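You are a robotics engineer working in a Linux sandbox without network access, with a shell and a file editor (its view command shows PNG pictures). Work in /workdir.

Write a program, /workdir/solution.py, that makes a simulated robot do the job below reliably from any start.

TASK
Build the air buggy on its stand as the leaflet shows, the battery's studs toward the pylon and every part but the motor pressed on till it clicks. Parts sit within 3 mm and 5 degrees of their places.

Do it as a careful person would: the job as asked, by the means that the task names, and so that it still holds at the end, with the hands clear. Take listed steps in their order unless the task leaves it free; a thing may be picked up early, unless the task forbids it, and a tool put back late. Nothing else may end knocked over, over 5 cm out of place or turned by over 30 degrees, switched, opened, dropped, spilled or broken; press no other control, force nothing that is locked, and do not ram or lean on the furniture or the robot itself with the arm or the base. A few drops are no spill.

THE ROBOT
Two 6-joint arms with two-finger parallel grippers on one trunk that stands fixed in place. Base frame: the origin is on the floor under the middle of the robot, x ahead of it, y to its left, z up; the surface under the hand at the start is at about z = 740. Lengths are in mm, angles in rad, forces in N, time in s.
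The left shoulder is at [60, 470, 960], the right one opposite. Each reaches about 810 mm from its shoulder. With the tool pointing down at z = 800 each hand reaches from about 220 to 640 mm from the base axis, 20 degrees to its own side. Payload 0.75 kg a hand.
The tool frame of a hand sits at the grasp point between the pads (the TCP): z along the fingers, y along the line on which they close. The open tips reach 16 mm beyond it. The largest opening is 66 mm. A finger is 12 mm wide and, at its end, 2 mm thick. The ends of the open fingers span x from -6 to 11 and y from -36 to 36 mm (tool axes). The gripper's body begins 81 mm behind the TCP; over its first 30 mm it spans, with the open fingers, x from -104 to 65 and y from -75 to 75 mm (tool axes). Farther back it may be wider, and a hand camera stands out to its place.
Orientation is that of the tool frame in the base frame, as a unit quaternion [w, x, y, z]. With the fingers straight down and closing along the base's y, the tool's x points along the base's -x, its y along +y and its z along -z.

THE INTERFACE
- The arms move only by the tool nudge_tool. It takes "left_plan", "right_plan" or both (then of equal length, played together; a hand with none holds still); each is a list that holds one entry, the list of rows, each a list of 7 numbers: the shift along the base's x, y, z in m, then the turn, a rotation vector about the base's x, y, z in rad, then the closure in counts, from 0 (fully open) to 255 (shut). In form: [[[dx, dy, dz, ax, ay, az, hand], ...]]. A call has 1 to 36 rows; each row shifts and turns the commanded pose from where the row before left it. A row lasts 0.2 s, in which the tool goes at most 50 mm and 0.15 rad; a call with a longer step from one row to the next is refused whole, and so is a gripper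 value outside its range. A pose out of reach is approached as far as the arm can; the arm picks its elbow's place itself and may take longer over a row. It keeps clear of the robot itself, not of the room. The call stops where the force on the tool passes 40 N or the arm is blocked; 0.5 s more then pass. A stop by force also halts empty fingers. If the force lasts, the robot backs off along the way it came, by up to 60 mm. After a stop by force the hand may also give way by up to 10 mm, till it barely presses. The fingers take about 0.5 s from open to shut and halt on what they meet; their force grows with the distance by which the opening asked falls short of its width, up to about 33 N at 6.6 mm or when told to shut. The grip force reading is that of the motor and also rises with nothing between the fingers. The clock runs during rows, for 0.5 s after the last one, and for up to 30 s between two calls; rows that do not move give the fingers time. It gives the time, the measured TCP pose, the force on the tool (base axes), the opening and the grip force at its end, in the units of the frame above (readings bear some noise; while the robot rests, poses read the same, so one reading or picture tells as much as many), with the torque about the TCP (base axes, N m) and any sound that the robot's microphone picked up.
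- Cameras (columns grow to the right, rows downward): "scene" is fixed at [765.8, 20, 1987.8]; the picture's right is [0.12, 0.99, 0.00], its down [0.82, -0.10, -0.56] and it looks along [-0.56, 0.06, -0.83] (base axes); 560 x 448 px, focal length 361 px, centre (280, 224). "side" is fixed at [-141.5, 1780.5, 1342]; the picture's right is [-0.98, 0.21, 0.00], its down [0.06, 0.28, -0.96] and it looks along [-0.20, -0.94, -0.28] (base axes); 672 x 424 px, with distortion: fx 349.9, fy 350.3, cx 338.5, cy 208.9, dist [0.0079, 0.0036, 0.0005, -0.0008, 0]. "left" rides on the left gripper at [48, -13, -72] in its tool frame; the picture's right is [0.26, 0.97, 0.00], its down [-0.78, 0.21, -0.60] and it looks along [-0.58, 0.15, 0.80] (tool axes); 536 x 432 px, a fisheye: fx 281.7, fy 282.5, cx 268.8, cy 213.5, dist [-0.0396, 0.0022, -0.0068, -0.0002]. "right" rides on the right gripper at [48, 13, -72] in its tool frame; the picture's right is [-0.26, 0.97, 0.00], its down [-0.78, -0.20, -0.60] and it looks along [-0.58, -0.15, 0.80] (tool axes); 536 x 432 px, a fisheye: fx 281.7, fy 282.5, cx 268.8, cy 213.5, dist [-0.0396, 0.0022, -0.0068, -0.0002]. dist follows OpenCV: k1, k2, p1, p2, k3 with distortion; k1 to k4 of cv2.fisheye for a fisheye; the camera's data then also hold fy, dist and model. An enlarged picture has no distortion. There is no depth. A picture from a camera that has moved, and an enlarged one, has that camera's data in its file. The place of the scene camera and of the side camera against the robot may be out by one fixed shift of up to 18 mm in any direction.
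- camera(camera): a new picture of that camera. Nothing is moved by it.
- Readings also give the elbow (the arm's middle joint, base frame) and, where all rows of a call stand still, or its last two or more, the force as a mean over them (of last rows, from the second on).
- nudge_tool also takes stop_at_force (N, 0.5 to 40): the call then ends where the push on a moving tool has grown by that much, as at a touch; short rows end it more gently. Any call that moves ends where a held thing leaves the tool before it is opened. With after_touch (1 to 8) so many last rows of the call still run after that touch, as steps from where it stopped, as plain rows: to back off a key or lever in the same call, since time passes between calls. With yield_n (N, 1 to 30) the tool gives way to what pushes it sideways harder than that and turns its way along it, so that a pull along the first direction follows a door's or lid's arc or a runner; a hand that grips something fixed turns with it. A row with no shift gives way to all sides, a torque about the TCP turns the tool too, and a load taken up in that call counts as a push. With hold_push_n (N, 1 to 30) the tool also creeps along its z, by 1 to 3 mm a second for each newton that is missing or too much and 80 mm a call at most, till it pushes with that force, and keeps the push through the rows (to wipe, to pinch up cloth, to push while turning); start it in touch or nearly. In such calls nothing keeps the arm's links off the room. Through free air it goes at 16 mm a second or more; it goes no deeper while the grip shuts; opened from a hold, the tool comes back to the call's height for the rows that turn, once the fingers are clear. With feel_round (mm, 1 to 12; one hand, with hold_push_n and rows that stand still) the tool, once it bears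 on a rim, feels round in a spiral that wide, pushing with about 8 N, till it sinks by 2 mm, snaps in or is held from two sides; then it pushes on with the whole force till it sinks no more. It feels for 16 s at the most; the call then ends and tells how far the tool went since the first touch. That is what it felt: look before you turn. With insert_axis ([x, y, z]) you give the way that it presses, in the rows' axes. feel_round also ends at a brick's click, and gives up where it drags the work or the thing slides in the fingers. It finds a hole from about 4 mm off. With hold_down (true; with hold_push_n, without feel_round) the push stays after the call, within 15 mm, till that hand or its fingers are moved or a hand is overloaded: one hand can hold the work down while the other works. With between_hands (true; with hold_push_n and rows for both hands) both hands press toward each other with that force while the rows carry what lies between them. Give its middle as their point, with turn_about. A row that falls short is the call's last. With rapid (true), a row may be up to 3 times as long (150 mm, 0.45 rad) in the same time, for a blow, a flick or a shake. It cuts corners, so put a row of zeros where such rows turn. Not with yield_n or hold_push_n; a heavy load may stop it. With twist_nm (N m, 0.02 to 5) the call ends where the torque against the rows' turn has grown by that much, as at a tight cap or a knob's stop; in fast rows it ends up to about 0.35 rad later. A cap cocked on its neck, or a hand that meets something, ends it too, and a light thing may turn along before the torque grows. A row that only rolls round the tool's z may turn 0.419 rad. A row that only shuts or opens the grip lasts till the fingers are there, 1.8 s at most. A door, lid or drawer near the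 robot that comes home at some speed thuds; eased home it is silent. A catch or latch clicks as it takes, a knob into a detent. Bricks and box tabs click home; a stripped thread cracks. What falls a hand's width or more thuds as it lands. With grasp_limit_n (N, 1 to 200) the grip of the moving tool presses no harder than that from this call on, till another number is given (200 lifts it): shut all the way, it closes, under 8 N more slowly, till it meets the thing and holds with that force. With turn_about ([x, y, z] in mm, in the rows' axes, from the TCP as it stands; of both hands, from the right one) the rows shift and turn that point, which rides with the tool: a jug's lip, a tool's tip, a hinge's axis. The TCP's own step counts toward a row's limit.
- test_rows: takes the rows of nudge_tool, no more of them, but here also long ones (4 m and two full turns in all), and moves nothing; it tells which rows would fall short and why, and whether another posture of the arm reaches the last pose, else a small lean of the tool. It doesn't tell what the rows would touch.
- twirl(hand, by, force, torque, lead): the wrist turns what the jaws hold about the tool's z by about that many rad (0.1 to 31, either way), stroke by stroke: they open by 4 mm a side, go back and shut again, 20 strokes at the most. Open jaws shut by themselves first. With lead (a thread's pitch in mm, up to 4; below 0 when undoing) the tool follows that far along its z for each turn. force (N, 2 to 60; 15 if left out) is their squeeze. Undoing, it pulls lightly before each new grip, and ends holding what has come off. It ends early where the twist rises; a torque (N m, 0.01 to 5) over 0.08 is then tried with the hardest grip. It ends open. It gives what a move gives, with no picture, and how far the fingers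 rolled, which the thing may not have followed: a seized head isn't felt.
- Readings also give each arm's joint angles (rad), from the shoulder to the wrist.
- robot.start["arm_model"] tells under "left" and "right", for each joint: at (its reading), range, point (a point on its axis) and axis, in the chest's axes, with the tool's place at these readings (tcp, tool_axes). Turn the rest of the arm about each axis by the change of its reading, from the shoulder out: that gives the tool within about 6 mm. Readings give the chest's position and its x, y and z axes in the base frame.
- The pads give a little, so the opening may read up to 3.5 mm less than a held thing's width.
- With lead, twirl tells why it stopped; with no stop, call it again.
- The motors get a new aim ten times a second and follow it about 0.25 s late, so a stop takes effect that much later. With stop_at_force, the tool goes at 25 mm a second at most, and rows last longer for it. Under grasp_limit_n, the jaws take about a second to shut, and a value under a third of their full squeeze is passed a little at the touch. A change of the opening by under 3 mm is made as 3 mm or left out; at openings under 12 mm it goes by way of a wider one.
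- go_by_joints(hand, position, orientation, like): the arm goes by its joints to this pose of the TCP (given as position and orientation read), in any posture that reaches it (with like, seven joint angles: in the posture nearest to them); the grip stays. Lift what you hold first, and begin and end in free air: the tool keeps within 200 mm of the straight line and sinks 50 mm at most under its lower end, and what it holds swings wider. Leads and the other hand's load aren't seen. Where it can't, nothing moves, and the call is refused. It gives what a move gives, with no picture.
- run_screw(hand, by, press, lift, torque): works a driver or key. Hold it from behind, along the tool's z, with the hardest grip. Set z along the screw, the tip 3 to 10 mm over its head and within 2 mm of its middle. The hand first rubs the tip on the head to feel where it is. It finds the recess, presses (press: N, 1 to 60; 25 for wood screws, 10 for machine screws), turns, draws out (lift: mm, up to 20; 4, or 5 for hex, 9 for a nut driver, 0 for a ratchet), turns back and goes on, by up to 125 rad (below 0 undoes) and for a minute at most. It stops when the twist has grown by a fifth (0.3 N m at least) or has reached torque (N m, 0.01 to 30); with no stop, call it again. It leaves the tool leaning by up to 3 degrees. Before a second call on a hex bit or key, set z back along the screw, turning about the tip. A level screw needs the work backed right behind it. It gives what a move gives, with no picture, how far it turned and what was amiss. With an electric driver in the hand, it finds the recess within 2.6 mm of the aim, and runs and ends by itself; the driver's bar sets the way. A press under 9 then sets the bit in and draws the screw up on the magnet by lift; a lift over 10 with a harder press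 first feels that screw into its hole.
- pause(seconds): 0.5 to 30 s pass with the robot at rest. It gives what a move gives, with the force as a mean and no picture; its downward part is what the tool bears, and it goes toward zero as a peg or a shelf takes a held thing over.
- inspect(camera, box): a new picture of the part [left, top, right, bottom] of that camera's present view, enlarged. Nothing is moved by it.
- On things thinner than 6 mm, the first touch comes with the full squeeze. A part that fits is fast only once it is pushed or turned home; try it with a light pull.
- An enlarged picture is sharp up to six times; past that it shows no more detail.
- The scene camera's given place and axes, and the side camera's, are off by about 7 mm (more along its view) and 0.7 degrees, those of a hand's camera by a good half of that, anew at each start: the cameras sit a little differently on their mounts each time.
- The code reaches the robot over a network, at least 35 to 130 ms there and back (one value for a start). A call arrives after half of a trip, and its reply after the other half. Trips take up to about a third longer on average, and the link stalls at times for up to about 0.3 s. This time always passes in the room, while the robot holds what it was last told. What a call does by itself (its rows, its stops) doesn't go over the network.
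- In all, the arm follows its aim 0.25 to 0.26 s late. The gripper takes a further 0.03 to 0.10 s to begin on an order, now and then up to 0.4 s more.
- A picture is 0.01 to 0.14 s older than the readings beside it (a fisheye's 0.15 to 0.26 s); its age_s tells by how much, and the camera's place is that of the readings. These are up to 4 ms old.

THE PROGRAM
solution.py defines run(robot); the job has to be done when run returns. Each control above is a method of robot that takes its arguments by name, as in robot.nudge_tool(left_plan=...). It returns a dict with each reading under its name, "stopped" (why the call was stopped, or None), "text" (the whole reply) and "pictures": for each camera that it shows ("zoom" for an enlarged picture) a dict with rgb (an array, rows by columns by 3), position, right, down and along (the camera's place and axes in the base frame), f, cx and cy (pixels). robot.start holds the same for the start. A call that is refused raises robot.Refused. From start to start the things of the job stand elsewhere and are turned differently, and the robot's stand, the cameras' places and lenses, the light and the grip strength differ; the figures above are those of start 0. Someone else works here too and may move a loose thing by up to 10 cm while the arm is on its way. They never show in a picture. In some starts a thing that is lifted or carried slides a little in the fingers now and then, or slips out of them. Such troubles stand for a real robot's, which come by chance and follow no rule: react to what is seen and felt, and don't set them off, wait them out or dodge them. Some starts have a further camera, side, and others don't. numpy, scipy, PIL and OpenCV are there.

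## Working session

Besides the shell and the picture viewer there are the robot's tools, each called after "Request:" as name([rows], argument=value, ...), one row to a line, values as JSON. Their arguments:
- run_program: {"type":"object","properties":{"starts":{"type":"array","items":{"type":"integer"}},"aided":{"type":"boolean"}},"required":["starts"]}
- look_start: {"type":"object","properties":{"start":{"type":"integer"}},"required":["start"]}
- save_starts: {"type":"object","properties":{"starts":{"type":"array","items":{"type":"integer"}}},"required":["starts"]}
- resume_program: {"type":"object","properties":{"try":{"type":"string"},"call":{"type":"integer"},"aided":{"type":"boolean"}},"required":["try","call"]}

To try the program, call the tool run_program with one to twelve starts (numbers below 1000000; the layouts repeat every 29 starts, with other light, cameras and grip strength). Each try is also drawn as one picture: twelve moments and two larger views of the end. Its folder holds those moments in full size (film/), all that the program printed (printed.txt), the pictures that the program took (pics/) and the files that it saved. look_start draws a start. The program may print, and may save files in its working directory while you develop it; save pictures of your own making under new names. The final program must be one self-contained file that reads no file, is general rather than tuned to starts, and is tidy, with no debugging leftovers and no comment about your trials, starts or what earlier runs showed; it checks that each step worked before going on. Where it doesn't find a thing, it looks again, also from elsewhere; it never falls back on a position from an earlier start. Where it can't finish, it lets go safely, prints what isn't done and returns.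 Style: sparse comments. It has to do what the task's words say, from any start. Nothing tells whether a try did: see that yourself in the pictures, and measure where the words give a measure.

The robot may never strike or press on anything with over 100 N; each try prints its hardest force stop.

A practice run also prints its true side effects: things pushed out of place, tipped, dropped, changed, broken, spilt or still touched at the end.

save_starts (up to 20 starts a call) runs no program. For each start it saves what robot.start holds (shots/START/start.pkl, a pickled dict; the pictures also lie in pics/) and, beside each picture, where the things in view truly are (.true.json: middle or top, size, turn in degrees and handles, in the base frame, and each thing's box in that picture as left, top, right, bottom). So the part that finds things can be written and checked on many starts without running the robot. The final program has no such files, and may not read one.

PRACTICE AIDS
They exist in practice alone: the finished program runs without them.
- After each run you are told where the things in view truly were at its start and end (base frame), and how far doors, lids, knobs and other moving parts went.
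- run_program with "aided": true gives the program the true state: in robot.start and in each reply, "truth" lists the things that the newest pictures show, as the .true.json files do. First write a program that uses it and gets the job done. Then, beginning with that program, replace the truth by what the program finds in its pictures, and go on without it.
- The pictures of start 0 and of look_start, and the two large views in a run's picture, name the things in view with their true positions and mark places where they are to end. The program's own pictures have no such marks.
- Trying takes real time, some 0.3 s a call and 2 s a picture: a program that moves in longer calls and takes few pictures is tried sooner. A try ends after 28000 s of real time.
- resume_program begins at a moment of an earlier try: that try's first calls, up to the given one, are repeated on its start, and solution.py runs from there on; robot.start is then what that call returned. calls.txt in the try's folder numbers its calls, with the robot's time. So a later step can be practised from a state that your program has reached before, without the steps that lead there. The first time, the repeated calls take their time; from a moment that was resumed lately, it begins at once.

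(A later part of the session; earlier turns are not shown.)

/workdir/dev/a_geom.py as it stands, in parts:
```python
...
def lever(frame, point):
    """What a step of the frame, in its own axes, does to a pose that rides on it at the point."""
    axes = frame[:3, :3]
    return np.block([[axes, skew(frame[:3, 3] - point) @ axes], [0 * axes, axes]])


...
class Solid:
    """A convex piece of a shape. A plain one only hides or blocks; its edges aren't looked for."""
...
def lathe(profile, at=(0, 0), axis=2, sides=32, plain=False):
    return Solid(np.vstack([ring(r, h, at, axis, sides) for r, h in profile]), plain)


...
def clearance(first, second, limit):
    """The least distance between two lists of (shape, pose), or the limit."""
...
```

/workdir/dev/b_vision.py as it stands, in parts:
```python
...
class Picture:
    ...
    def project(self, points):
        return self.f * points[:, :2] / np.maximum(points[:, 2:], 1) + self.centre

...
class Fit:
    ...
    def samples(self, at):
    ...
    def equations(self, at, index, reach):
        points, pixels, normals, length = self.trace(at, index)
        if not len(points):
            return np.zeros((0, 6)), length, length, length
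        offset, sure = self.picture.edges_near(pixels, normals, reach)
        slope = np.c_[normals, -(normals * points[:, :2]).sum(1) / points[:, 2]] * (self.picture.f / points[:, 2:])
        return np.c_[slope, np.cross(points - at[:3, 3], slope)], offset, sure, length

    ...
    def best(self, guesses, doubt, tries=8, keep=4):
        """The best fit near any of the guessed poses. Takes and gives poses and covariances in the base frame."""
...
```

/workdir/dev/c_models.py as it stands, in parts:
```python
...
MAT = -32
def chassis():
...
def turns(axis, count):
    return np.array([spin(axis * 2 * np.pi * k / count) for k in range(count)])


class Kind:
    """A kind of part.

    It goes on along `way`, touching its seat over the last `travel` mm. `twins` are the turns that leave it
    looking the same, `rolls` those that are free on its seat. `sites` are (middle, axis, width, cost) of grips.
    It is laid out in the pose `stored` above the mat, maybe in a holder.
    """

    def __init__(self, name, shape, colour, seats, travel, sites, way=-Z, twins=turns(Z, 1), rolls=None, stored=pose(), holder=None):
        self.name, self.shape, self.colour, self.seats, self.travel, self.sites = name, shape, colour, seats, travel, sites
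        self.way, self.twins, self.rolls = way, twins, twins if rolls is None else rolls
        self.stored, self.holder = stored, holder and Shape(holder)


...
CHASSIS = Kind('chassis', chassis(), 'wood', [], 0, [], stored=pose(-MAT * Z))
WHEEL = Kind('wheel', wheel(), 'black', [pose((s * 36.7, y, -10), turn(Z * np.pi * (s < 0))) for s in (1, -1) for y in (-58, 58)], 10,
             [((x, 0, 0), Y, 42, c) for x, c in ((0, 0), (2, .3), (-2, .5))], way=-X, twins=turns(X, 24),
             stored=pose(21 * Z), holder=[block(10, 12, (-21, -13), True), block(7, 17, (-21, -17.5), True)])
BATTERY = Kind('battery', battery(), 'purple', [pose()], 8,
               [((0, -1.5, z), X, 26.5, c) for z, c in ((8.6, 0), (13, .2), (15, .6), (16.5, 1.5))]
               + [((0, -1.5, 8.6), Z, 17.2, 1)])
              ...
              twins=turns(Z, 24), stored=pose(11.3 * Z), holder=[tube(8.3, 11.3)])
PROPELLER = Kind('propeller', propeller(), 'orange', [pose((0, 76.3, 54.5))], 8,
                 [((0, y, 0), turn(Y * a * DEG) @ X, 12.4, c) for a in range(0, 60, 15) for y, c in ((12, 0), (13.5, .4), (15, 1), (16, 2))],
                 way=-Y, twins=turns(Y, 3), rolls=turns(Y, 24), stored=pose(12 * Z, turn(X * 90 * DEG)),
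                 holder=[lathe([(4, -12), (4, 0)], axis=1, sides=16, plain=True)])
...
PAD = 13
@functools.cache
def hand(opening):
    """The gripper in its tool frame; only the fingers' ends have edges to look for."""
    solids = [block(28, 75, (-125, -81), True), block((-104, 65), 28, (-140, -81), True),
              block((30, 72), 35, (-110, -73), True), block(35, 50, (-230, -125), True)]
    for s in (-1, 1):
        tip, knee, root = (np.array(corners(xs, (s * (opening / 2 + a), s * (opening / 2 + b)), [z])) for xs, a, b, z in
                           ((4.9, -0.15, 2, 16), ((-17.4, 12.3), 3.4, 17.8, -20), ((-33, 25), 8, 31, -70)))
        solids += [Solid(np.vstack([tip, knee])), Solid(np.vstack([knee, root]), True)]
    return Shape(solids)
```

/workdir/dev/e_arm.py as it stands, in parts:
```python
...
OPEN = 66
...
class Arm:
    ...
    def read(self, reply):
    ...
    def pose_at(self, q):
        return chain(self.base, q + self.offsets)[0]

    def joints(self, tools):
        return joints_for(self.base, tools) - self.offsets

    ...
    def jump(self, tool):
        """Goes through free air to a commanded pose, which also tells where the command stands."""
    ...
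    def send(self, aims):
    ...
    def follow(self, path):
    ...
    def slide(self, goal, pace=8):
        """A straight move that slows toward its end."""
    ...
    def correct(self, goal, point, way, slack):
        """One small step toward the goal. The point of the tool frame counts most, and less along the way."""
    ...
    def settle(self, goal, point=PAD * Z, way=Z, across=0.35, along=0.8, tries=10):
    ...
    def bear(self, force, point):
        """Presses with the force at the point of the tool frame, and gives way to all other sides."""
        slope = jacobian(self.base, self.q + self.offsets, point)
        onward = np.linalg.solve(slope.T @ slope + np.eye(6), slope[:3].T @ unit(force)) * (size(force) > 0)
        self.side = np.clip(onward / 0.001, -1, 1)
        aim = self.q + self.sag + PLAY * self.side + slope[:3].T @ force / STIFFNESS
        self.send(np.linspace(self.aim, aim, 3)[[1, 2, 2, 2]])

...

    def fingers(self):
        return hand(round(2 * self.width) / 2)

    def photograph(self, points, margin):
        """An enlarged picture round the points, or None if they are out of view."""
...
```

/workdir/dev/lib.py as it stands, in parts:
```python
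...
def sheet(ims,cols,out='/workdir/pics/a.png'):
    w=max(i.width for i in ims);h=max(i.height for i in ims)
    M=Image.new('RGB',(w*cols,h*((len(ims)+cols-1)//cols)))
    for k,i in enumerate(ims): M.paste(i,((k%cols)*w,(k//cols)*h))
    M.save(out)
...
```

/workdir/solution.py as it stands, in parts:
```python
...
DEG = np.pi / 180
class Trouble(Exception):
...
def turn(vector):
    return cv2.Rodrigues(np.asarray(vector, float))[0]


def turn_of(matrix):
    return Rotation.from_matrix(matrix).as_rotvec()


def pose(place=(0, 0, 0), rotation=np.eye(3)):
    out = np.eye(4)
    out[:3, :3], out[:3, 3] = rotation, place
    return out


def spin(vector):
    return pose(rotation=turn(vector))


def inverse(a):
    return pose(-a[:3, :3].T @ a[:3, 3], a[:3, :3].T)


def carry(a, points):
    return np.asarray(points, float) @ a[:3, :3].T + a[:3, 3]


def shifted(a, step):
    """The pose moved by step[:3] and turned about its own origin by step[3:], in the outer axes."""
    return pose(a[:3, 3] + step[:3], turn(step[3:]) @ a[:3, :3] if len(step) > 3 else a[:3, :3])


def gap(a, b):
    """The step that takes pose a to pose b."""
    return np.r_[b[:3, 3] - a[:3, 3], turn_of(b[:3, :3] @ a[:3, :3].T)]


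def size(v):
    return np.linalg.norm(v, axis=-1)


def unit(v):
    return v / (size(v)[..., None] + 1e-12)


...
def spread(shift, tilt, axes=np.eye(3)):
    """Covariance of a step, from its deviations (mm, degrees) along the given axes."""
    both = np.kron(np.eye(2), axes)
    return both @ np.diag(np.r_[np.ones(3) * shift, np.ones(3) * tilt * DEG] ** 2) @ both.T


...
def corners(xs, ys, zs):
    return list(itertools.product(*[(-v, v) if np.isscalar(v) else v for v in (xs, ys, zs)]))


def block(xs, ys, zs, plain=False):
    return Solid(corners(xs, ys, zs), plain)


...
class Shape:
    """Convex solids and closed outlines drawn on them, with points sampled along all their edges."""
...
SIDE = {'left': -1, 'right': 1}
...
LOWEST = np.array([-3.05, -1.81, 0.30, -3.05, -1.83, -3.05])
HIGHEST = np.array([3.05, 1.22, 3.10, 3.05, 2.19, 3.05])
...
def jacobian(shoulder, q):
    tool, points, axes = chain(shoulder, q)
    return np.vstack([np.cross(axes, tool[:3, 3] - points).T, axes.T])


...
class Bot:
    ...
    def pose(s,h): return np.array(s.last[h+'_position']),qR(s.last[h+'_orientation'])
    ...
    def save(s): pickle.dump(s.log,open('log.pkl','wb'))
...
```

```bash
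cd /workdir/dev && cat > f_plan.py <<'EOF'


# ---------------------------------------------------------------- choosing poses and ways

ATTITUDES = np.array([spin(lean * DEG * (turn(Z * way * DEG) @ X)) @ spin(Z * roll * DEG) @ spin(Y * np.pi)
                      for lean in (0, 15, 30, 45, 60) for way in range(0, 360, 30 if lean else 360) for roll in range(0, 360, 20)])
YAWS = turns(Z, 24)


def raised(poses, step):
    out = np.array(poses)
    out[..., :3, 3] += step
    return out


def strain(arm, tools):
    """How awkward the tool poses are for the arm; infinite where it cannot work."""
    q = arm.joints(tools)
    cost = (((1.05 - q[..., 2]).clip(0) / 0.25) ** 2 + ((0.8 - q[..., 4]).clip(0) / 0.3) ** 2 + 0.3 * q[..., 3] ** 2
            + 0.03 * q[..., 5] ** 2 + 2 * (1 + tools[..., 2, 2]) ** 2)
    fine = ((q > LOWEST + 0.15) & (q < HIGHEST - 0.15)).all(-1) & (q[..., 4] > 0.3) & (np.abs(q[..., 3]) < 2.4)
    return np.where(fine, cost, np.inf)


def effort(arm, tools, floor):
    """The strain of working at the tool poses, with room to lift the hand and its body clear of the floor."""
    body = np.vstack([s.points for s in hand(50).solids[:4]])
    cost = np.full(tools.shape[:-2], np.inf)
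    free = (tools[..., 2, 2] < 0.1) & ((tools[..., 2, :3] @ body.T).min(-1) + tools[..., 2, 3] > floor + 12)
    cost[free] = np.maximum(strain(arm, tools[free]), strain(arm, raised(tools[free], 35 * Z)))
    return cost


@functools.cache
def grips(kind):
    """Tool poses in the part's frame that hold it, with their widths and costs."""
    found = []
    for middle, axis, width, cost in kind.sites:
        first = kind.way if abs(kind.way @ axis) < 0.5 else Y
        for angle, y in itertools.product(range(0, 360, 10), (axis, -axis)):
            z = turn(axis * angle * DEG) @ first
            grip = pose(middle - PAD * z, np.c_[np.cross(y, z), y, z])
            if clearance([(hand(width + 1.5), grip)], [(kind.shape, pose())], 1) > 0.1:
                found.append((grip, width, cost))
    return [np.array(column) for column in zip(*found)]


@functools.cache
def rests(kind):
    """The poses above the mat in which the part can lie, most stable first, without their twins."""
    solids = kind.shape.solids
    hull = ConvexHull(kind.shape.points - np.average([s.middle for s in solids], 0, [s.volume for s in solids]))
    found = []
    for k in np.argsort(-hull.equations[:, 3]):
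        down, corner = hull.equations[k, :3], hull.points[hull.simplices[k]]
        if (np.linalg.solve(corner.T, down) > -1e-3).all() and all((kind.twins[:, :3, :3] @ down @ d).max() < 0.96 for d in found):
            found.append(down)
    turned = [Rotation.align_vectors([-Z], [down])[0].as_matrix() for down in found]
    return np.array([pose(-(kind.shape.points @ r[2]).min() * Z, r) for r in turned])


def smooth(a, b, pace):
    """Joint angles from a to b, starting and ending gently."""
    length = max(size((b - a)[:3] * [550, 550, 350]) / pace, np.abs(b - a)[3:].sum() / 0.11)
    share = np.linspace(0, 1, int(1.3 * length) + 3)[1:, None]
    return a + (b - a) * (share - 0.6 * np.sin(2 * np.pi * share) / (2 * np.pi))


def route(arm, goal, load, obstacles):
    """The lowest clear way through the joints to the goal. The load is a list of (shape, pose in the tool frame)."""
    def bodies(q):
        tool = arm.pose_at(q)
        return [(shape, tool @ at) for shape, at in [(arm.fingers(), pose()), *load]]

    def lowest(q):
        return min(carry(at, shape.points)[:, 2].min() for shape, at in bodies(q))

    def lifted(q, height):
        for _ in range(3):
            q = q - np.eye(6)[1] * max(0, height - lowest(q)) / size(arm.pose_at(q)[:2, 3] - arm.base[:2])
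        return q

    start, end = arm.q, arm.joints(goal)
    if np.isnan(end).any():
        raise Trouble(f'the {arm.name} arm cannot reach that far')
    margins = [max(0.8 * clearance(bodies(q), obstacles, 20) - 1, 0.01) for q in (start, end)]
    for rise in (0, 15, 30, 45, 60, 80, 110, 150):
        height = min(lowest(start), lowest(end)) + rise
        corners_ = [start, lifted(start, height), lifted(end, height), end]
        cruise = smooth(*corners_[1:3], 12)
        if all(clearance(bodies(q), obstacles, 16) >= min(14, *(m + 200 * size(q - e) for m, e in zip(margins, (start, end))))
               for q in cruise):
            return np.vstack([smooth(a, b, 30) for a, b in zip(corners_, corners_[1:]) if size(a - b) > 1e-4] + [[end]])
    raise Trouble(f'the {arm.name} arm finds no free way')
EOF
cat > g_scene.py <<'EOF'


# ---------------------------------------------------------------- knowing where things are

COLOURS = {  # hue in degrees, saturation and value: from, to
    'green': (75, 135, 0.2, 1, 0.2, 1), 'wood': (15, 55, 0.15, 0.7, 0.3, 1), 'black': (-60, 300, 0, 1, 0, 0.3),
    'purple': (250, 300, 0.25, 1, 0.2, 1), 'teal': (135, 180, 0.3, 1, 0.25, 1), 'red': (-20, 14, 0.45, 1, 0.25, 1),
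    'white': (-60, 300, 0, 0.22, 0.6, 1), 'blue': (200, 240, 0.3, 1, 0.2, 1), 'yellow': (42, 66, 0.45, 1, 0.4, 1),
    'orange': (14, 42, 0.6, 1, 0.45, 1)}
GROUND = Shape([block(600, 600, (MAT - 50, MAT), True)])


def tinted(picture, colour):
    hue, saturation, value = cv2.split(cv2.cvtColor(picture.smooth / 255, cv2.COLOR_RGB2HSV))
    limits = COLOURS[colour]
    hue = (hue + 60) % 360 - 60
    return np.all([(c >= a) & (c <= b) for c, a, b in zip((hue, saturation, value), limits[::2], limits[1::2])], 0).astype(np.uint8)


def blobs(picture, colour, height, screens):
    """Where the patches of the colour on the mat lie, taken at the given height; the largest first."""
    mat, green = np.zeros(picture.limit[::-1], np.uint8), cv2.findNonZero(cv2.erode(tinted(picture, 'green'), np.ones((7, 7))))
    if green is None:
        return []
    cv2.fillConvexPoly(mat, cv2.convexHull(green), 1)
    eye = picture.camera[:3, 3]
    for shape, at in screens:
        for solid in shape.solids:
            points = carry(inverse(picture.camera) @ at, solid.points)
            if points[:, 2].min() > 2:
                outline = cv2.convexHull(picture.project(points).clip(-2e4, 2e4).astype(np.int32))
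                cv2.fillConvexPoly(mat, outline, 0)
                cv2.polylines(mat, [outline], True, 0, 9)
    mask = cv2.morphologyEx(tinted(picture, colour) & mat, cv2.MORPH_CLOSE, np.ones((7, 7)))
    _, _, stats, centres = cv2.connectedComponentsWithStats(cv2.morphologyEx(mask, cv2.MORPH_OPEN, np.ones((2, 2))))
    found = []
    for (left, top, wide, high, area) in sorted(stats[1:].tolist(), key=lambda s: -s[4]):
        ray = picture.camera[:3, :3] @ picture.ray(np.array([left + wide / 2, top + high / 2]))
        distance = (height - eye[2]) / min(ray[2], -1e-3)
        if ray[2] < -0.4 and area * (distance / picture.f) ** 2 > (120 if colour in ('black', 'white') else 20):
            found.append(eye + distance * ray)
    return found


class Part:
    def __init__(self, kind, at):
        self.kind, self.at = kind, at

    def body(self):
        return self.kind.shape, self.at

    def points(self):
        return carry(self.at, self.kind.shape.points)


class Bench:
    """The arms, and what is known of the buggy and of the parts round it."""

    def __init__(self, robot):
        self.arms = [Arm(robot, name) for name in ('left', 'right')]
        self.chassis = self.stand = None
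        self.buggy, self.mounted, self.loose, self.holders = CHASSIS.shape, [], [], []
        self.held = {arm: None for arm in self.arms}
        self.floor = 765

    def other(self, arm):
        return self.arms[arm is self.arms[0]]

    def things(self, but=None):
        buggy = [] if self.chassis is None else [(self.buggy, self.chassis)]
        return buggy + self.holders + [part.body() for part in self.loose if part is not but]

    def obstacles(self, but=None):
        room = [(GROUND, pose([450, 0, self.floor - MAT]))] if self.stand is None else [(GROUND, self.stand), (BACKDROP, self.stand)]
        return room + self.things(but)

    def load(self, arm):
        return [self.held[arm].body()] if self.held[arm] else []

    def hands(self):
        return [(shape, arm.tool @ at) for arm in self.arms for shape, at in [(arm.fingers(), pose()), *self.load(arm)]]

    def travel(self, arm, goal):
        other = self.other(arm)
        arm.follow(route(arm, goal, self.load(arm), self.obstacles() + [(other.fingers(), other.tool)]))

    def park(self, arm):
        if size(gap(arm.tool, arm.home)[:3]) > 40:
            self.travel(arm, arm.home)

    def viewpoints(self, arm, target, distance):
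        """Tool poses from which the camera sees the target past the fingers, and their costs."""
        sight = ATTITUDES[:, :3, :3] @ unit(np.array([-0.3, -0.08 * SIDE[arm.name], 0.95]))
        tools = raised(ATTITUDES, target - distance * sight - ATTITUDES[:, :3, :3] @ arm.mount[:3, 3])
        steep = ((sight[:, 2] + 0.9).clip(0) / 0.12) ** 2
        return tools, np.where(sight[:, 2] < -0.55, strain(arm, tools) + steep, np.inf)

    def view(self, target, distance, arm=None, bias=None):
        """Brings a hand camera to bear on the target and returns that arm."""
        options = []
        for a in [arm] if arm else self.arms:
            tools, cost = self.viewpoints(a, target, distance)
            q = np.nan_to_num(a.joints(tools))
            cost = cost + (bias(q) if bias else 0.15 * size(q - a.q) ** 2)
            options += [(cost[k], a, tools[k]) for k in np.argsort(cost)[:60] if np.isfinite(cost[k])]
        for _, a, tool in sorted(options, key=lambda o: o[0]):
            if clearance([(hand(OPEN), tool)], self.obstacles(), 30) >= 30:
                self.park(self.other(a))
                a.grip(OPEN)
                self.travel(a, tool)
                a.send([a.aim] * 2)
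                return a
        return None

    # ------------------------------------------------------------ the chassis and the calibration

    def find_chassis(self):
        for target in ((450, -20), (450, 110), (450, -150), (540, -20), (350, -20), (450, 240), (450, -280)):
            arm = self.view(np.r_[target, self.floor], 340)
            wide = arm and arm.photograph([np.r_[target, self.floor]], 230)
            for spot in blobs(wide, 'wood', self.floor - MAT, self.hands())[:3] if wide else ():
                picture = arm.photograph([spot], 125)
                if picture:
                    guesses = raised(turns(Z, 60), spot)
                    score, at, _ = Fit(picture, CHASSIS.shape, self.hands()).best(guesses, spread((14, 14, 14), 3), 3, 8)
                    if score > 0.45:
                        return at
        raise Trouble('the chassis is not to be seen')

    def calibrate(self):
        """Finds the joints' offsets and the cameras' mounts from pictures of the chassis and of the fingers."""
        self.chassis = self.find_chassis()
        self.chassis = pose(self.chassis[:3, 3], turn(Z * np.arctan2(self.chassis[1, 0], self.chassis[0, 0])))
        given, sights = [arm.mount for arm in self.arms], []
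        for arm in self.arms:
            visited = []
            for k in range(16):
                if len(visited) == 9:
                    break
                def novelty(q):
                    return sum(5 * np.exp(-size((q - v) * [2, 2, 2, 1.5, 1.5, 0.6]) ** 2 / 1.5) for v in visited) + 0 * q[:, 0]
                target = carry(self.chassis, [0, (-40, 40, 0)[k % 3], 0])
                if not any(self.view(target, d, arm, novelty) for d in (205 + 15 * (k % 4), 290, 350)):
                    continue
                points = carry(self.chassis, CHASSIS.shape.points)
                picture = arm.photograph(points, 20 if len(visited) < 4 else 6)
                doubt = spread(14, 3) if len(visited) < 4 else spread(4, 1.5)
                score, at, covariance = Fit(picture, CHASSIS.shape, self.hands()).best(self.chassis, doubt, 14)
                if score > 0.5:
                    visited.append(arm.q)
                    axes = np.kron(np.eye(2), arm.camera[:3, :3])
                    sights.append((arm, arm.q, inverse(arm.camera) @ at, axes.T @ covariance @ axes + spread(0.15, 0.1)))
                    if len(visited) in (6, 8):
                        sights += self.sight_fingers(arm)
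                    self.adjust(sights, given)
            if len(visited) < 6:
                raise Trouble(f'the {arm.name} camera cannot be calibrated')
        self.stand = self.chassis
        self.floor = self.stand[2, 3] + MAT

    def sight_fingers(self, arm):
        arm.grip(30)
        picture = arm.photograph(carry(arm.tool, corners(5, 17, (0, 16))), 6)
        score, at, covariance = Fit(picture, hand(arm.width)).best(arm.tool, spread(0.7, 0.8), 10)
        axes = np.kron(np.eye(2), arm.camera[:3, :3])
        return [(arm, None, inverse(arm.camera) @ at, axes.T @ covariance @ axes + spread(0.2, 0.2))] if score > 0.3 else []

    def adjust(self, sights, given):
        own = np.r_[np.array([1.5, 1, 1, 2.5, 2, 2.5]) * DEG, [0.7] * 3, [4] * 3, [0.7 * DEG] * 3]
        belief = 1 / np.r_[own, own, 100, 100, 30, 0.002, 0.002, 1] ** 2
        for _ in range(4):
            state = [np.r_[a.offsets, a.base - a.shoulder, gap(pose(), inverse(m) @ a.mount)] for a, m in zip(self.arms, given)]
            state = np.r_[state[0], state[1], 0, 0, 0, np.cross(Z, self.chassis[:3, 2])[:2], 0]
            firm, pull = np.diag(belief), -belief * state
            for arm, q, seen, covariance in sights:
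                slope, k = np.zeros((6, 36)), 15 * self.arms.index(arm)
                tool = pose() if q is None else arm.pose_at(q)
                camera = tool @ arm.mount
                at = camera @ seen
                slope[:, k + 9:k + 15] = lever(camera, at[:3, 3])
                if q is not None:
                    slope[:, k:k + 6] = jacobian(arm.base, q + arm.offsets, (arm.mount @ seen)[:3, 3])
                    slope[:3, k + 6:k + 9], slope[:, 30:] = np.eye(3), -np.eye(6)
                axes, miss = np.kron(np.eye(2), camera[:3, :3]), gap(at, pose() if q is None else self.chassis)
                weight = np.linalg.inv(axes @ covariance @ axes.T)
                weight /= 1 + miss @ weight @ miss / 40 * (_ > 1)
                firm, pull = firm + slope.T @ weight @ slope, pull + slope.T @ weight @ miss
            step = np.linalg.solve(firm, pull)
            self.chassis = shifted(self.chassis, step[30:])
            for arm, part in zip(self.arms, (step[:15], step[15:30])):
                arm.offsets, arm.base, arm.mount = arm.offsets + part[:6], arm.base + part[6:9], arm.mount @ shifted(pose(), part[9:])

    # ------------------------------------------------------------ loose parts

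    def identify(self, arm, spot, kinds, fallen):
        """The kind and pose that explain the thing at the spot best."""
        picture = arm.photograph([spot], max(k.shape.radius for k in kinds) + 12)
        found = []
        for kind in kinds if picture else ():
            for stored, lying in ((True, [kind.stored]), (False, rests(kind) if fallen else ())):
                guesses = [raised(yaw @ rest, np.r_[0, 0, self.floor]) for rest in lying for yaw in YAWS]
                if guesses:
                    eye = picture.camera[:3, 3]
                    middles = np.array([carry(g, kind.shape.middle) for g in guesses])
                    guesses = raised(guesses, eye + (spot - eye) * (middles[:, 2:] - eye[2]) / (spot[2] - eye[2]) - middles)
                    fit = Fit(picture, kind.shape, self.things() + self.hands(), [kind.holder] if stored and kind.holder else [])
                    score, at, _ = fit.best(guesses, spread((6, 6, 1.5), (1.5, 1.5, 6)), 1, 6)
                    found.append((score, kind, at, stored))
        return max(found, key=lambda f: f[0], default=(0, None, None, False))

    def missing(self):
        kinds = list(LEAFLET)
        for part in [*self.mounted, *self.loose, *filter(None, self.held.values())]:
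            kinds.remove(part.kind)
        return kinds

    def survey(self, targets, fallen):
        """Looks at the targets in turn until no part is missing."""
        for target in targets:
            if not self.missing():
                return
            arm = self.view(target, 270)
            wide = arm and arm.photograph([target], 135)
            for colour in dict.fromkeys(k.colour for k in self.missing()) if wide else ():
                for spot in blobs(wide, colour, self.floor + 15, self.things() + self.hands())[:6]:
                    kinds = [k for k in dict.fromkeys(self.missing()) if k.colour == colour]
                    if kinds and all(size(spot - carry(p.at, p.kind.shape.middle)) > 20 for p in self.loose):
                        score, kind, at, stored = self.identify(arm, spot, kinds, fallen)
                        if score > 0.55:
                            self.loose.append(Part(kind, at))
                            if stored and kind.holder:
                                self.holders.append((kind.holder, at))
                            note('found', kind.name, score, at[:3, 3], turn_of(at[:3, :3]) / DEG)  #dev
EOF
cat > z_debug.py <<'EOF'


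import time as _time, pickle as _pickle
_T0 = _time.time(); _LOG = open('log.txt', 'w'); _N = [0, 0]
np.set_printoptions(precision=2, suppress=True, linewidth=200)
def note(*a):
    print(f'[{_N[1]} p{_N[0]} {_time.time() - _T0:.0f}s]', *[f'{x:.2f}' if isinstance(x, float) else x for x in a], file=_LOG, flush=True)
def trace(arm, reply):
    _N[1] += 1
    t = reply['text']
    if reply['stopped'] or any(w in t for w in ('sound', 'click', 'thud', 'short', 'slid', 'slip', 'hear')):
        note('TEXT', ' | '.join(l for l in t.split('\n') if not l.startswith(('left_', 'right_', 'chest', 'time_s', 'truth')))[:400])
def shown(fit, at, score):
    im = cv2.resize(np.ascontiguousarray(fit.picture.rgb), None, fx=1.25, fy=1.25, interpolation=cv2.INTER_CUBIC)
    _, px, n, l = fit.trace(at, fit.samples(at))
    for p in px: cv2.circle(im, tuple(int(v) for v in ((p + .5) * 1.25 - .5) * 16), 10, (255, 0, 255), -1, cv2.LINE_AA, 4)
    im = np.ascontiguousarray(im[::-1, ::-1, ::-1]); cv2.putText(im, f'p{_N[0]} c{_N[1]} {score:.2f}', (4, 16), 0, .55, (0, 0, 255), 2)
    cv2.imwrite(f'f{_N[0]:03d}.jpg', im, [1, 85]); _N[0] += 1
EOF
cat > h_job.py <<'EOF'


def run(robot):
    b = Bench(robot)
    for arm in b.arms:
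        arm.jump(arm.home)
    b.calibrate()
    for a in b.arms: note(a.name, a.offsets * 1e3, a.base, a.mount[:3, 3], a.sag * 1e3)
    note(b.chassis[:3, 3], turn_of(b.chassis[:3, :3]) / DEG)
    b.survey([carry(b.stand, [x, y, MAT]) for y, x in ((210, -60), (210, 60), (-200, -60), (-200, 60), (-130, 0), (130, 0))], False)
    note([k.name for k in b.missing()])
EOF
cat > build.py <<'EOF'
import glob,sys,os,re
os.chdir(os.path.dirname(os.path.abspath(__file__)))
s=''.join(open(f).read() for f in sorted(glob.glob('[a-y]_*.py')))
if 'final' in sys.argv: s=''.join(l for l in s.splitlines(True) if not l.rstrip().endswith('#dev'))
else:
    s+=open('z_debug.py').read()
    for f in sys.argv[1:]: s+='\n'+open(f).read()
compile(s,'solution.py','exec'); open('../solution.py','w').write(s); print(len(s.splitlines()),'lines')
EOF
cat > ../sheet.py <<'EOF'
import sys,glob
from PIL import Image
# sheet.py run cols size idx...   (idx: n or a-b, or a file name)
d=glob.glob(f'/workdir/runs/{sys.argv[1]}*')[0]; cols=int(sys.argv[2]); sz=int(sys.argv[3]); F=[]
for a in sys.argv[4:]:
    if a[0].isdigit() and '.' not in a:
        lo,hi=(a.split('-')*2)[:2]; F+=[f'{d}/f{i:03d}.jpg' for i in range(int(lo),int(hi)+1)]
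    else: F+=sorted(glob.glob(f'{d}/{a}'))
ims=[Image.open(f).convert('RGB') for f in F if glob.glob(f)]; ims=[i.resize((sz,int(sz*i.height/i.width)),Image.LANCZOS) for i in ims]; h=max(i.height for i in ims)
M=Image.new('RGB',(sz*cols,h*((len(ims)+cols-1)//cols)))
for k,i in enumerate(ims): M.paste(i,((k%cols)*sz,(k//cols)*h))
M.save('/workdir/pics/a.png')
EOF
python build.py && python -c "
from lib import *
import time
for k in dict.fromkeys(LEAFLET):
    t=time.time(); g=grips(k); r=rests(k); print(k.name,len(g[0]),len(r),[(x[2,:3].round(1).tolist(),round(x[2,3],1)) for x in r][:8],round(time.time()-t,2))
"
```

```text
1068 lines
wheel 216 3 [([-1.0, 0.0, 0.0], np.float64(6.5)), ([1.0, 0.0, 0.0], np.float64(6.5)), ([0.0, 0.1, 1.0], np.float64(21.0))] 0.08
battery 360 6 [([0.0, 0.0, 1.0], np.float64(-0.0)), ([-0.0, 0.0, -1.0], np.float64(17.2)), ([-1.0, 0.0, 0.0], np.float64(13.2)), ([1.0, 0.0, 0.0], np.float64(13.2)), ([0.0, 1.0, 0.0], np.float64(24.0)), ([-0.0, -1.0, 0.0], np.float64(24.0))] 0.1
cab 360 9 [([0.0, 0.0, 1.0], np.float64(-0.0)), ([-1.0, 0.0, 0.0], np.float64(18.6)), ([1.0, 0.0, 0.0], np.float64(18.6)), ([0.0, 0.6, -0.8], np.float64(34.7)), ([0.5, 0.4, -0.8], np.float64(37.0)), ([-0.5, 0.4, -0.8], np.float64(37.0)), ([-0.0, -1.0, 0.0], np.float64(29.5)), ([-0.0, -1.0, -0.3], np.float64(34.3))] 0.11
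switch 432 8 [([0.0, 1.0, 0.0], np.float64(8.0)), ([0.0, 0.8, -0.6], np.float64(13.4)), ([-0.0, 0.0, -1.0], np.float64(16.7)), ([-0.4, 0.0, -0.9], np.float64(16.7)), ([0.3, 0.3, -0.9], np.float64(16.9)), ([-0.3, 0.3, -0.9], np.float64(16.9)), ([1.0, 0.0, 0.0], np.float64(13.0)), ([0.0, 0.0, 1.0], np.float64(10.0))] 0.14
bumper 360 4 [([0.0, 0.0, 1.0], np.float64(-0.0)), ([-0.0, 0.0, -1.0], np.float64(13.5)), ([-0.0, -1.0, 0.0], np.float64(7.0)), ([1.0, 0.0, 0.0], np.float64(30.0))] 0.1
pylon 234 4 [([-1.0, 0.0, 0.1], np.float64(10.0)), ([-0.0, -1.0, 0.2], np.float64(6.9)), ([-0.0, 0.0, -1.0], np.float64(53.0)), ([0.0, 0.0, 1.0], np.float64(-0.0))] 0.11
motor 360 8 [([0.0, 0.0, 1.0], np.float64(7.5)), ([-0.6, 0.0, 0.8], np.float64(9.5)), ([0.6, 0.0, 0.8], np.float64(9.5)), ([-0.9, 0.0, -0.4], np.float64(9.8)), ([-0.9, 0.0, 0.4], np.float64(9.8)), ([1.0, 0.0, -0.1], np.float64(9.9)), ([0.0, 1.0, 0.0], np.float64(12.5)), ([-0.0, -1.0, 0.0], np.float64(22.0))] 0.1
clamp 288 4 [([-0.0, 0.0, -1.0], np.float64(17.2)), ([0.0, 1.0, 0.0], np.float64(8.0)), ([0.0, 0.0, 1.0], np.float64(-0.0)), ([-1.0, 0.0, 0.0], np.float64(15.5))] 0.06
beacon 216 3 [([-1.0, 0.3, 0.0], np.float64(7.0)), ([-0.0, 0.0, -1.0], np.float64(23.0)), ([0.0, 0.0, 1.0], np.float64(10.0))] 0.06
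propeller 398 4 [([0.0, 1.0, 0.0], np.float64(-2.0)), ([-0.0, -1.0, 0.0], np.float64(16.0)), ([0.1, -0.8, 0.6], np.float64(16.2)), ([-0.0, 0.1, 1.0], np.float64(17.4))] 0.62
```

Request:
run_program(starts=[0])

```text
start 0: the program crashed; ended at 132 s after 60 calls; force stops 0; side effects: none; picture: runs/012_start0/film.png
truly, at the start (base frame, mm): buggy motor middle [450.0, -130.0, 780.0], turned 0.0 degrees; buggy wheel middle [335.0, 277.0, 786.0], turned -90.0 degrees; buggy wheel middle [335.0, 201.0, 786.0], turned -90.0 degrees; buggy wheel middle [397.0, 277.0, 786.0], turned -90.0 degrees; buggy wheel middle [397.0, 201.0, 786.0], turned -90.0 degrees; motor pylon middle [520.0, -140.0, 791.0], turned -90.0 degrees; motor clamp middle [450.0, -215.0, 773.0], turned -90.0 degrees; buggy propeller middle [520.0, -220.0, 785.0], turned -90.0 degrees; purple block battery middle [375.0, -145.0, 774.0], turned -90.0 degrees; buggy cab middle [500.0, 240.0, 788.0], turned -90.0 degrees; roof beacon middle [385.0, -225.0, 783.0], turned -90.0 degrees; buggy switch middle [315.0, -140.0, 780.0], turned -90.0 degrees; buggy bumper middle [320.0, -215.0, 772.0], turned 0.0 degrees; front right axle middle [398.0, -33.0, 787.0], turned to 0.0 degrees (shut 0.0, open 360.0); buggy chassis middle [430.0, 18.0, 795.0], turned -90.0 degrees; rear right axle middle [398.0, 83.0, 787.0], turned to 0.0 degrees (shut 0.0, open 360.0)
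truly, at the end (base frame, mm): buggy motor middle [450.0, -130.0, 780.0], turned 0.0 degrees; buggy wheel middle [335.0, 277.0, 786.0], turned -90.0 degrees; buggy wheel middle [335.0, 201.0, 786.0], turned -90.0 degrees; buggy wheel middle [397.0, 277.0, 786.0], turned -90.0 degrees; buggy wheel middle [397.0, 201.0, 786.0], turned -90.0 degrees; motor pylon middle [520.0, -140.0, 791.0], turned -90.0 degrees; motor clamp middle [450.0, -215.0, 773.0], turned -90.0 degrees; buggy propeller middle [520.0, -220.0, 785.0], turned -90.0 degrees; purple block battery middle [375.0, -145.0, 774.0], turned -90.0 degrees; buggy cab middle [500.0, 240.0, 788.0], turned -90.0 degrees; roof beacon middle [385.0, -225.0, 783.0], turned -90.0 degrees; buggy switch middle [315.0, -140.0, 780.0], turned -90.0 degrees; buggy bumper middle [320.0, -215.0, 772.0], turned 0.0 degrees; buggy chassis middle [430.0, 18.0, 795.0], turned -90.0 degrees; front left axle middle [462.0, -33.0, 787.0], turned to -0.0 degrees (shut 0.0, open 360.0); front right axle middle [398.0, -33.0, 787.0], turned to 0.0 degrees (shut 0.0, open 360.0)
truly, parts that move: front right axle turns from 0 (shut) to 360 (open) degrees: 0 at the start, 0 to 0 on the way, 0 at the end; rear right axle turns from 0 (shut) to 360 (open) degrees: 0 at the start, 0 to 0 on the way, 0 at the end; front left axle turns from 0 (shut) to 360 (open) degrees: -0 at the start, -0 to -0 on the way, -0 at the end; rear left axle turns from 0 (shut) to 360 (open) degrees: -0 at the start, -0 to -0 on the way, -0 at the end
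Traceback (most recent call last):
  File "solution.py", line 1046, in run
    b.calibrate()
    ~~~~~~~~~~~^^
  File "solution.py", line 963, in calibrate
    raise Trouble(f'the {arm.name} camera cannot be calibrated')
<run_path>.Trouble: the left camera cannot be calibrated
```

```bash
cd /workdir && ls runs/012_start0 | head -40; cat runs/012_start0/log.txt | head; python sheet.py 012 4 400 0-11
```

```text
calls.txt
f000.jpg
f001.jpg
f002.jpg
f003.jpg
f004.jpg
f005.jpg
f006.jpg
f007.jpg
f008.jpg
f009.jpg
f010.jpg
f011.jpg
f012.jpg
f013.jpg
f014.jpg
f015.jpg
f016.jpg
film
film.png
log.txt
pics
printed.txt
solution.py
```

View /workdir/pics/a.png

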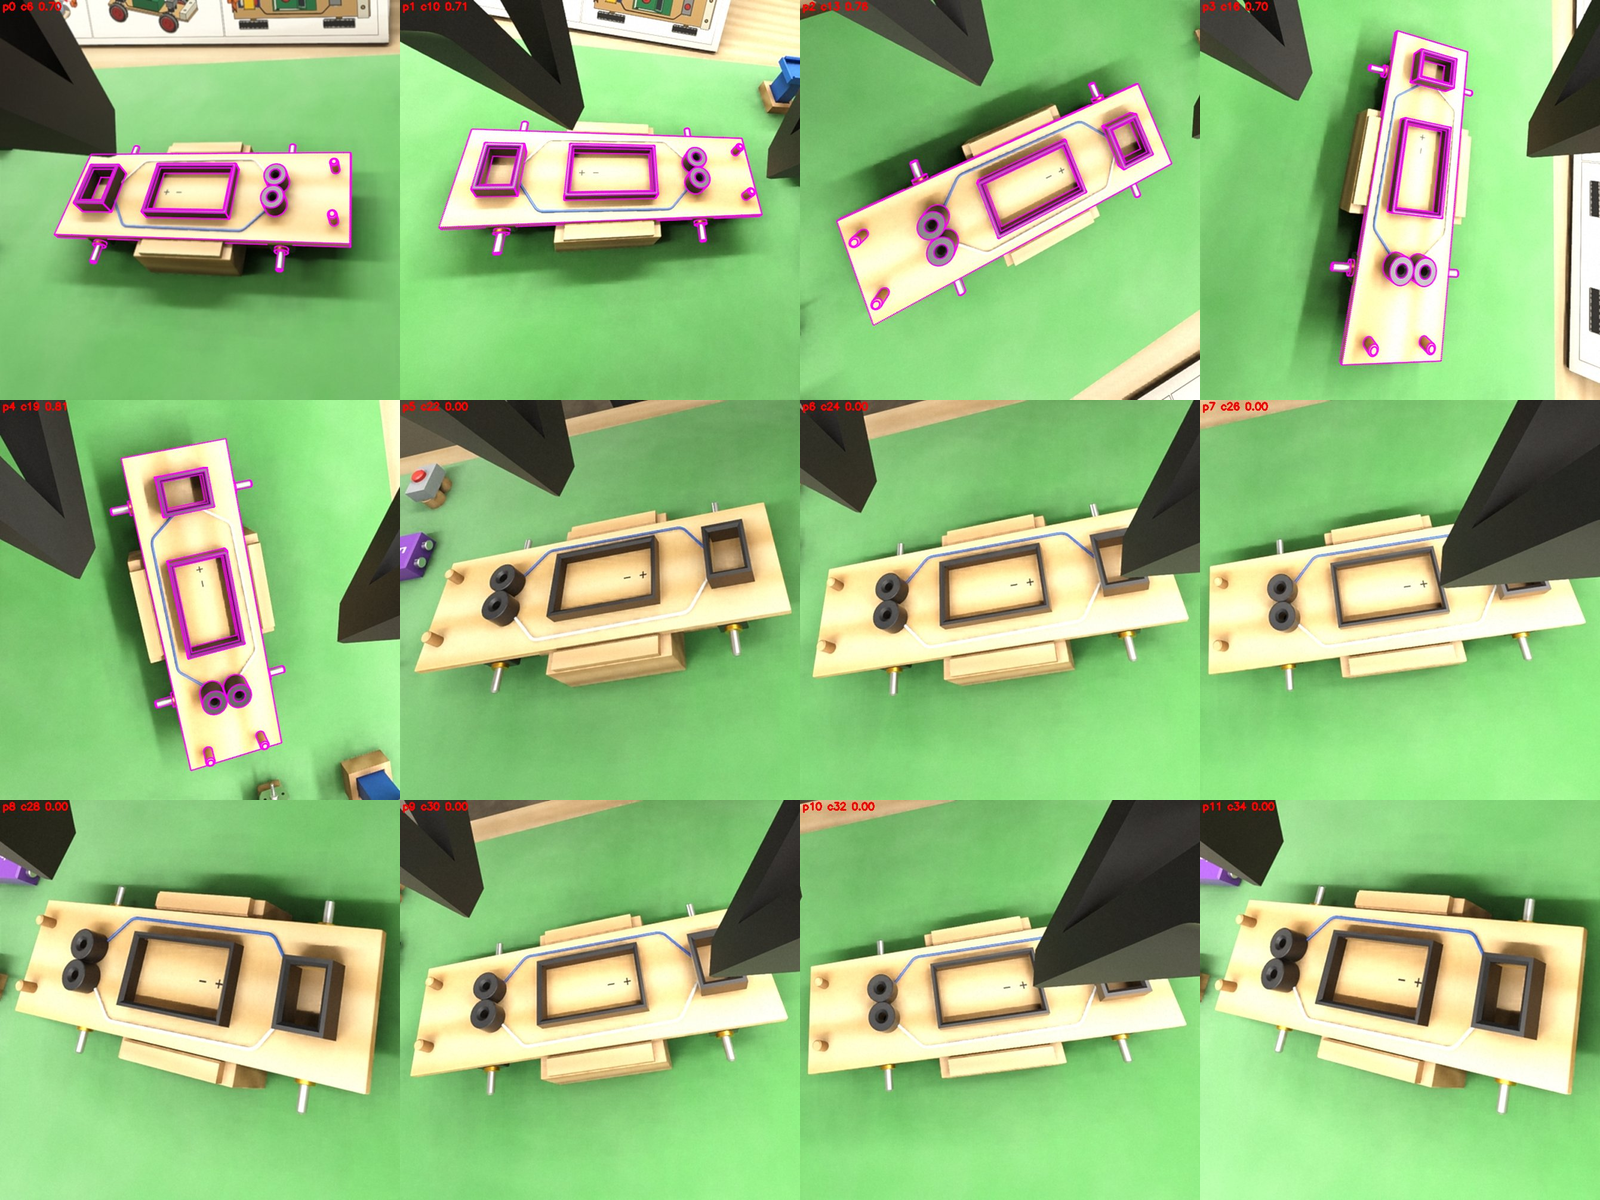

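```bash
cd /workdir/dev && python - <<'EOF'
def sub(f,a,b,n=1):
    s=open(f).read(); assert s.count(a)>=1,(f,a); open(f,'w').write(s.replace(a,b))
sub('c_models.py','''def hand(opening):''','''def hand(opening, body=True):''')
sub('c_models.py','''block(35, 50, (-230, -125), True)]
''','''block(35, 50, (-230, -125), True)] if body else []
''')
sub('c_models.py',"twins=turns(Z, 1), rolls=None, stored","twins=turns(Z, 1), stored")
sub('c_models.py',"        self.way, self.twins, self.rolls = way, twins, twins if rolls is None else rolls\n        self.stored, self.holder = stored, holder and Shape(holder)","        self.way, self.twins, self.stored, self.holder = way, twins, stored, holder and Shape(holder)")
sub('c_models.py',"""    looking the same, `rolls` those that are free on its seat. `sites` are (middle, axis, width, cost) of grips.""","""    looking the same. `sites` are the (middle, axis, width, cost) of its grips.""")
sub('c_models.py',"[pose((0, 76.3, 54.5))], 8,","list(pose((0, 76.3, 54.5)) @ turns(Y, 24)[:8]), 8,")
sub('c_models.py',"rolls=turns(Y, 24), ","")
sub('e_arm.py','''    def fingers(self):
        return hand(round(2 * self.width) / 2)''','''    def fingers(self, body=True):
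        return hand(round(2 * self.width) / 2, body)''')
sub('g_scene.py','[(arm.fingers(), pose()), *self.load(arm)]]','[(arm.fingers(False), pose()), *self.load(arm)]]')
sub('g_scene.py','Fit(picture, hand(arm.width))','Fit(picture, hand(arm.width, False))')
EOF
cat >> f_plan.py <<'EOF'


def retreat(tool):
    return unit(Z - tool[:3, 2])


def crowding(tool, opening, obstacles):
    room = min(clearance([(hand(min(opening, OPEN)), raised(tool, back * retreat(tool)))], obstacles, 5 + back / 5) - back / 5
               for back in (0, 12))
    return np.inf if room < 0.8 else ((5 - room) / 2.5) ** 2


def first_move(arms, kind, starts, stops, seats, holds, floor, obstacles):
    """The cheapest chain of grips that takes a part from one of the starts, by way of stops, to one of the seats.

    Returns its cost and its first move: the start, the arm, the tool's pose and opening there, and the next place.
    """
    frames, widths, costs = holds
    places = np.array([*starts, *stops, *seats])
    tools = places[:, None, None] @ (kind.twins @ frames[:, None])
    table = np.array([effort(arm, tools, floor) for arm in arms])
    least, checked = table.min(3), set()
    toll = np.r_[[np.inf] * len(starts), [5] * len(stops), [0] * len(seats)]
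    seated = np.arange(len(places)) >= len(places) - len(seats)
    while True:
        value = np.where(seated, 0, np.inf)
        for _ in range(4 if len(stops) else 1):
            onward = least + (value + toll)[:, None]
            total = least + (costs + onward.min(1))[:, None]
            value = np.where(seated, 0, total.min((0, 2)))
        start = here = value[:len(starts)].argmin()
        if not np.isfinite(value[start]):
            return np.inf, None
        moves, known = [], len(checked)
        while not seated[here] and len(moves) < 4:
            a, g = np.unravel_index(total[:, here].argmin(), total[:, here].shape)
            there = onward[a, :, g].argmin()
            moves.append((start, arms[a], tools[here, g, table[a, here, g].argmin()], widths[g], places[there]))
            for p in (here, there):
                t = table[a, p, g].argmin()
                if (p, g, t) not in checked:
                    checked.add((p, g, t))
                    table[:, p, g, t] += crowding(tools[p, g, t], widths[g] + 8, obstacles(p if p < len(starts) else start))
                    least[:, p, g] = table[:, p, g].min(1)
            here = there
        if len(checked) == known:
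            return value[start], moves[0]
EOF
cat > h_job.py <<'EOF'


# ---------------------------------------------------------------- handling the parts

class Builder(Bench):

    def seats(self, kind):
        taken = [part.at[:3, 3] for part in self.mounted if part.kind is kind]
        return [seat for seat in kind.seats if all(size(seat[:3, 3] - t) > 10 for t in taken)]

    def stops(self, kind, lying, but):
        """Free places on the mat where a part may be set down."""
        room = Shape([lathe([(kind.shape.radius, 0), (kind.shape.radius, 30)], sides=12, plain=True)])
        spots = [carry(self.stand, [x, y, MAT]) for x in (-115, -90) for y in range(-150, 200, 25)]
        spots = [s for s in spots if clearance([(room, pose(s))], self.things(but), 15) >= 15]
        spots.sort(key=lambda s: max(size(s - arm.base) for arm in self.arms))
        return [raised(yaw @ rest, spot) for spot in spots[:5:2] for rest in lying for yaw in YAWS[::2]]

    def plan(self, kind):
        parts = [part for part in self.loose if part.kind is kind]
        seats = [self.chassis @ seat for seat in self.seats(kind)]
        options = []
        for lying in ([], rests(kind)[:1]):
            stops = self.stops(kind, lying, None)
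            options.append(first_move(self.arms, kind, [p.at for p in parts], stops, seats, grips(kind), self.floor,
                                      lambda k: self.obstacles(parts[k])))
            if options[-1][0] < 12:
                break
        cost, move = min(options, key=lambda o: o[0])
        note('plan', kind.name, [round(float(o[0]), 1) for o in options], move and (move[1].name, move[2][:3, 2], move[2][:3, 0], move[3], move[4][:3, 3]))  #dev
        if move is None:
            raise Trouble(f'no grip takes the {kind.name} to its place')
        return parts[move[0]], *move[1:]

    def see_loose(self, arm, part, doubt):
        picture = arm.photograph(part.points(), 8)
        score, at, _ = Fit(picture, part.kind.shape, self.things(part) + self.hands()).best(part.at, doubt)
        note('see', part.kind.name, score, gap(part.at, at) / [1, 1, 1, DEG, DEG, DEG])  #dev
        if score < 0.4:
            raise Trouble(f'the {part.kind.name} is not where it was')
        part.at = at

    def see_held(self, arm):
        part, tool = self.held[arm], arm.tool
        picture = arm.photograph(carry(tool, part.points()), 6)
        score, at, covariance = Fit(picture, part.kind.shape, [(arm.fingers(False), tool)]).best(
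            tool @ part.at, spread((1.5, 0.5, 1.5), (1.5, 4, 1.5), tool[:3, :3]), 10)
        note('held', part.kind.name, score, gap(part.at, inverse(tool) @ at) / [1, 1, 1, DEG, DEG, DEG], np.sqrt(np.diag(covariance)) / [1, 1, 1, DEG, DEG, DEG], arm.width)  #dev
        part.at = inverse(tool) @ at

    def see_buggy(self, arm, near):
        points = carry(self.chassis, self.buggy.at)
        picture = arm.photograph(points[size(points - near) < 85], 3)
        score, at, covariance = Fit(picture, self.buggy, self.hands()).best(self.chassis, spread((1.5, 1.5, 0.7), (0.7, 0.5, 1.2)), 8)
        note('buggy', score, gap(self.stand, at) / [1, 1, 1, DEG, DEG, DEG], np.sqrt(np.diag(covariance)) / [1, 1, 1, DEG, DEG, DEG])  #dev
        self.chassis = at

    def pick(self, part, arm, tool, width):
        grip = inverse(part.at) @ tool
        self.park(self.other(arm))
        arm.grip(width + 30)
        self.travel(arm, raised(tool, 40 * retreat(tool)))
        self.see_loose(arm, part, spread((2.5, 2.5, 1.5), (1.5, 1.5, 3)))
        arm.grip(width + 8)
        tool = part.at @ grip
        arm.slide(raised(tool, 14 * retreat(tool)))
        arm.settle(raised(tool, 14 * retreat(tool)), across=1, along=2)
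        arm.slide(raised(tool, 1.5 * retreat(tool)), 3)
        arm.settle(tool, across=0.5, along=0.6)
        note('at grip', arm.miss(tool, PAD * Z) / [1, 1, 1, DEG, DEG, DEG])  #dev
        self.see_loose(arm, part, spread(1, 1.5))
        arm.grip(0)
        note('shut', arm.width, width)  #dev
        self.loose.remove(part)
        part.at, self.held[arm] = inverse(arm.tool) @ part.at, part
        start = arm.tool
        arm.slide(raised(start, 14 * Z), 3)
        note('lifted', arm.miss(raised(start, 14 * Z), PAD * Z), arm.force)  #dev
        arm.slide(raised(start, 32 * Z))
        self.see_held(arm)

    def turned_for(self, arm, places):
        """Of the places and their twins, the one that suits the grip best."""
        part = self.held[arm]
        places = (np.array(places)[:, None] @ part.kind.twins).reshape(-1, 4, 4)
        tools = places @ inverse(part.at)
        cost = effort(arm, tools, self.floor)
        for k in np.argsort(cost)[:30]:
            cost[k] += 100 * 0 + (crowding(tools[k], arm.width + 6, self.obstacles()) if np.isfinite(cost[k]) else 0)
        order = np.argsort(effort(arm, tools, self.floor))[:30]
        return places[order[cost[order].argmin()]]

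    def mount(self, arm, place, most=30):
        part, kind = self.held[arm], self.held[arm].kind
        seats = [self.chassis @ s for s in self.seats(kind)]
        seat = inverse(self.chassis) @ self.turned_for(arm, [s for s in seats if size(s[:3, 3] - place[:3, 3]) < 10])

        def goal(short):
            return self.chassis @ seat @ pose(-short * kind.way) @ inverse(part.at)

        self.travel(arm, raised(goal(kind.travel + 9), 6 * Z * (kind.way[2] == 0)))
        for k in range(2):
            self.see_buggy(arm, (self.chassis @ seat)[:3, 3])
            self.see_held(arm)
            way = (self.chassis @ seat)[:3, :3] @ kind.way
            nose = carry(part.at, kind.way * (kind.shape.points @ kind.way).max())
            if k == 0:
                arm.slide(goal(kind.travel + 4), 3)
                arm.settle(goal(kind.travel + 3.5), nose, way, across=0.6, along=1.2)
        ok = arm.settle(goal(kind.travel + 1.5), nose, way, across=0.3, along=1)

        def state():
            miss = arm.miss(goal(0), nose)
            return miss[:3] @ way, miss[:3] - (miss[:3] @ way) * way, miss[3:] / DEG

        note('hover', ok, *state(), arm.force)  #dev
        stalled, clicks = 0, arm.clicks
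        for _ in range(24):
            before = state()[0]
            arm.correct(goal(max(before - 1.6, -1)), nose, way, 1)
            note('in', *state(), arm.force, (arm.aim - arm.q - arm.sag) * 1e3)  #dev
            stalled = stalled + 1 if before - state()[0] < 0.3 else 0
            if stalled == 3 or state()[0] < 0.3:
                break
        self.see_held(arm)
        for force in range(3, most + 1, 3):
            if arm.clicks > clicks:
                break
            arm.bear(force * way, carry(part.at, kind.shape.middle))
            note('bear', force, *state(), arm.force, arm.clicks)  #dev
            if size(state()[1]) > 4:
                break
        arm.bear(0 * way, nose)
        note('eased', *state(), arm.force)  #dev
        self.see_buggy(arm, (self.chassis @ seat)[:3, 3])
        self.see_held(arm)
        note('seated', *state())  #dev
        self.let_go(arm)
        part.at = seat
        self.mounted.append(part)
        self.buggy = joined([(CHASSIS.shape, pose())] + [p.body() for p in self.mounted])

    def let_go(self, arm):
        arm.grip(arm.width + 9)
        self.held[arm] = None
        tool = arm.tool
        arm.slide(raised(tool, 14 * retreat(tool)), 4)
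        arm.slide(raised(tool, 35 * retreat(tool)))


def start(robot):
    b = Builder(robot)
    for arm in b.arms:
        arm.jump(arm.home)
    b.calibrate()
    for a in b.arms: note(a.name, a.offsets * 1e3, a.base, a.mount[:3, 3], a.sag * 1e3)
    note(b.chassis[:3, 3], turn_of(b.chassis[:3, :3]) / DEG)
    b.survey([carry(b.stand, [x, y, MAT]) for y, x in ((210, -60), (210, 60), (-200, -60), (-200, 60), (-130, 0), (130, 0))], False)
    note([k.name for k in b.missing()])
    return b


def run(robot):
    b = start(robot)
    for kind in (WHEEL, WHEEL, BATTERY):
        part, arm, tool, width, place = b.plan(kind)
        b.pick(part, arm, tool, width)
        b.mount(arm, place)
EOF
cat >> a_geom.py <<'EOF'


def joined(bodies):
    return Shape([Solid(carry(at, s.points), s.plain) for shape, at in bodies for s in shape.solids],
                 [(carry(at, line), at[:3, :3] @ normal) for shape, at in bodies for line, normal in shape.outlines])
EOF
python build.py
```

```text
1276 lines
```

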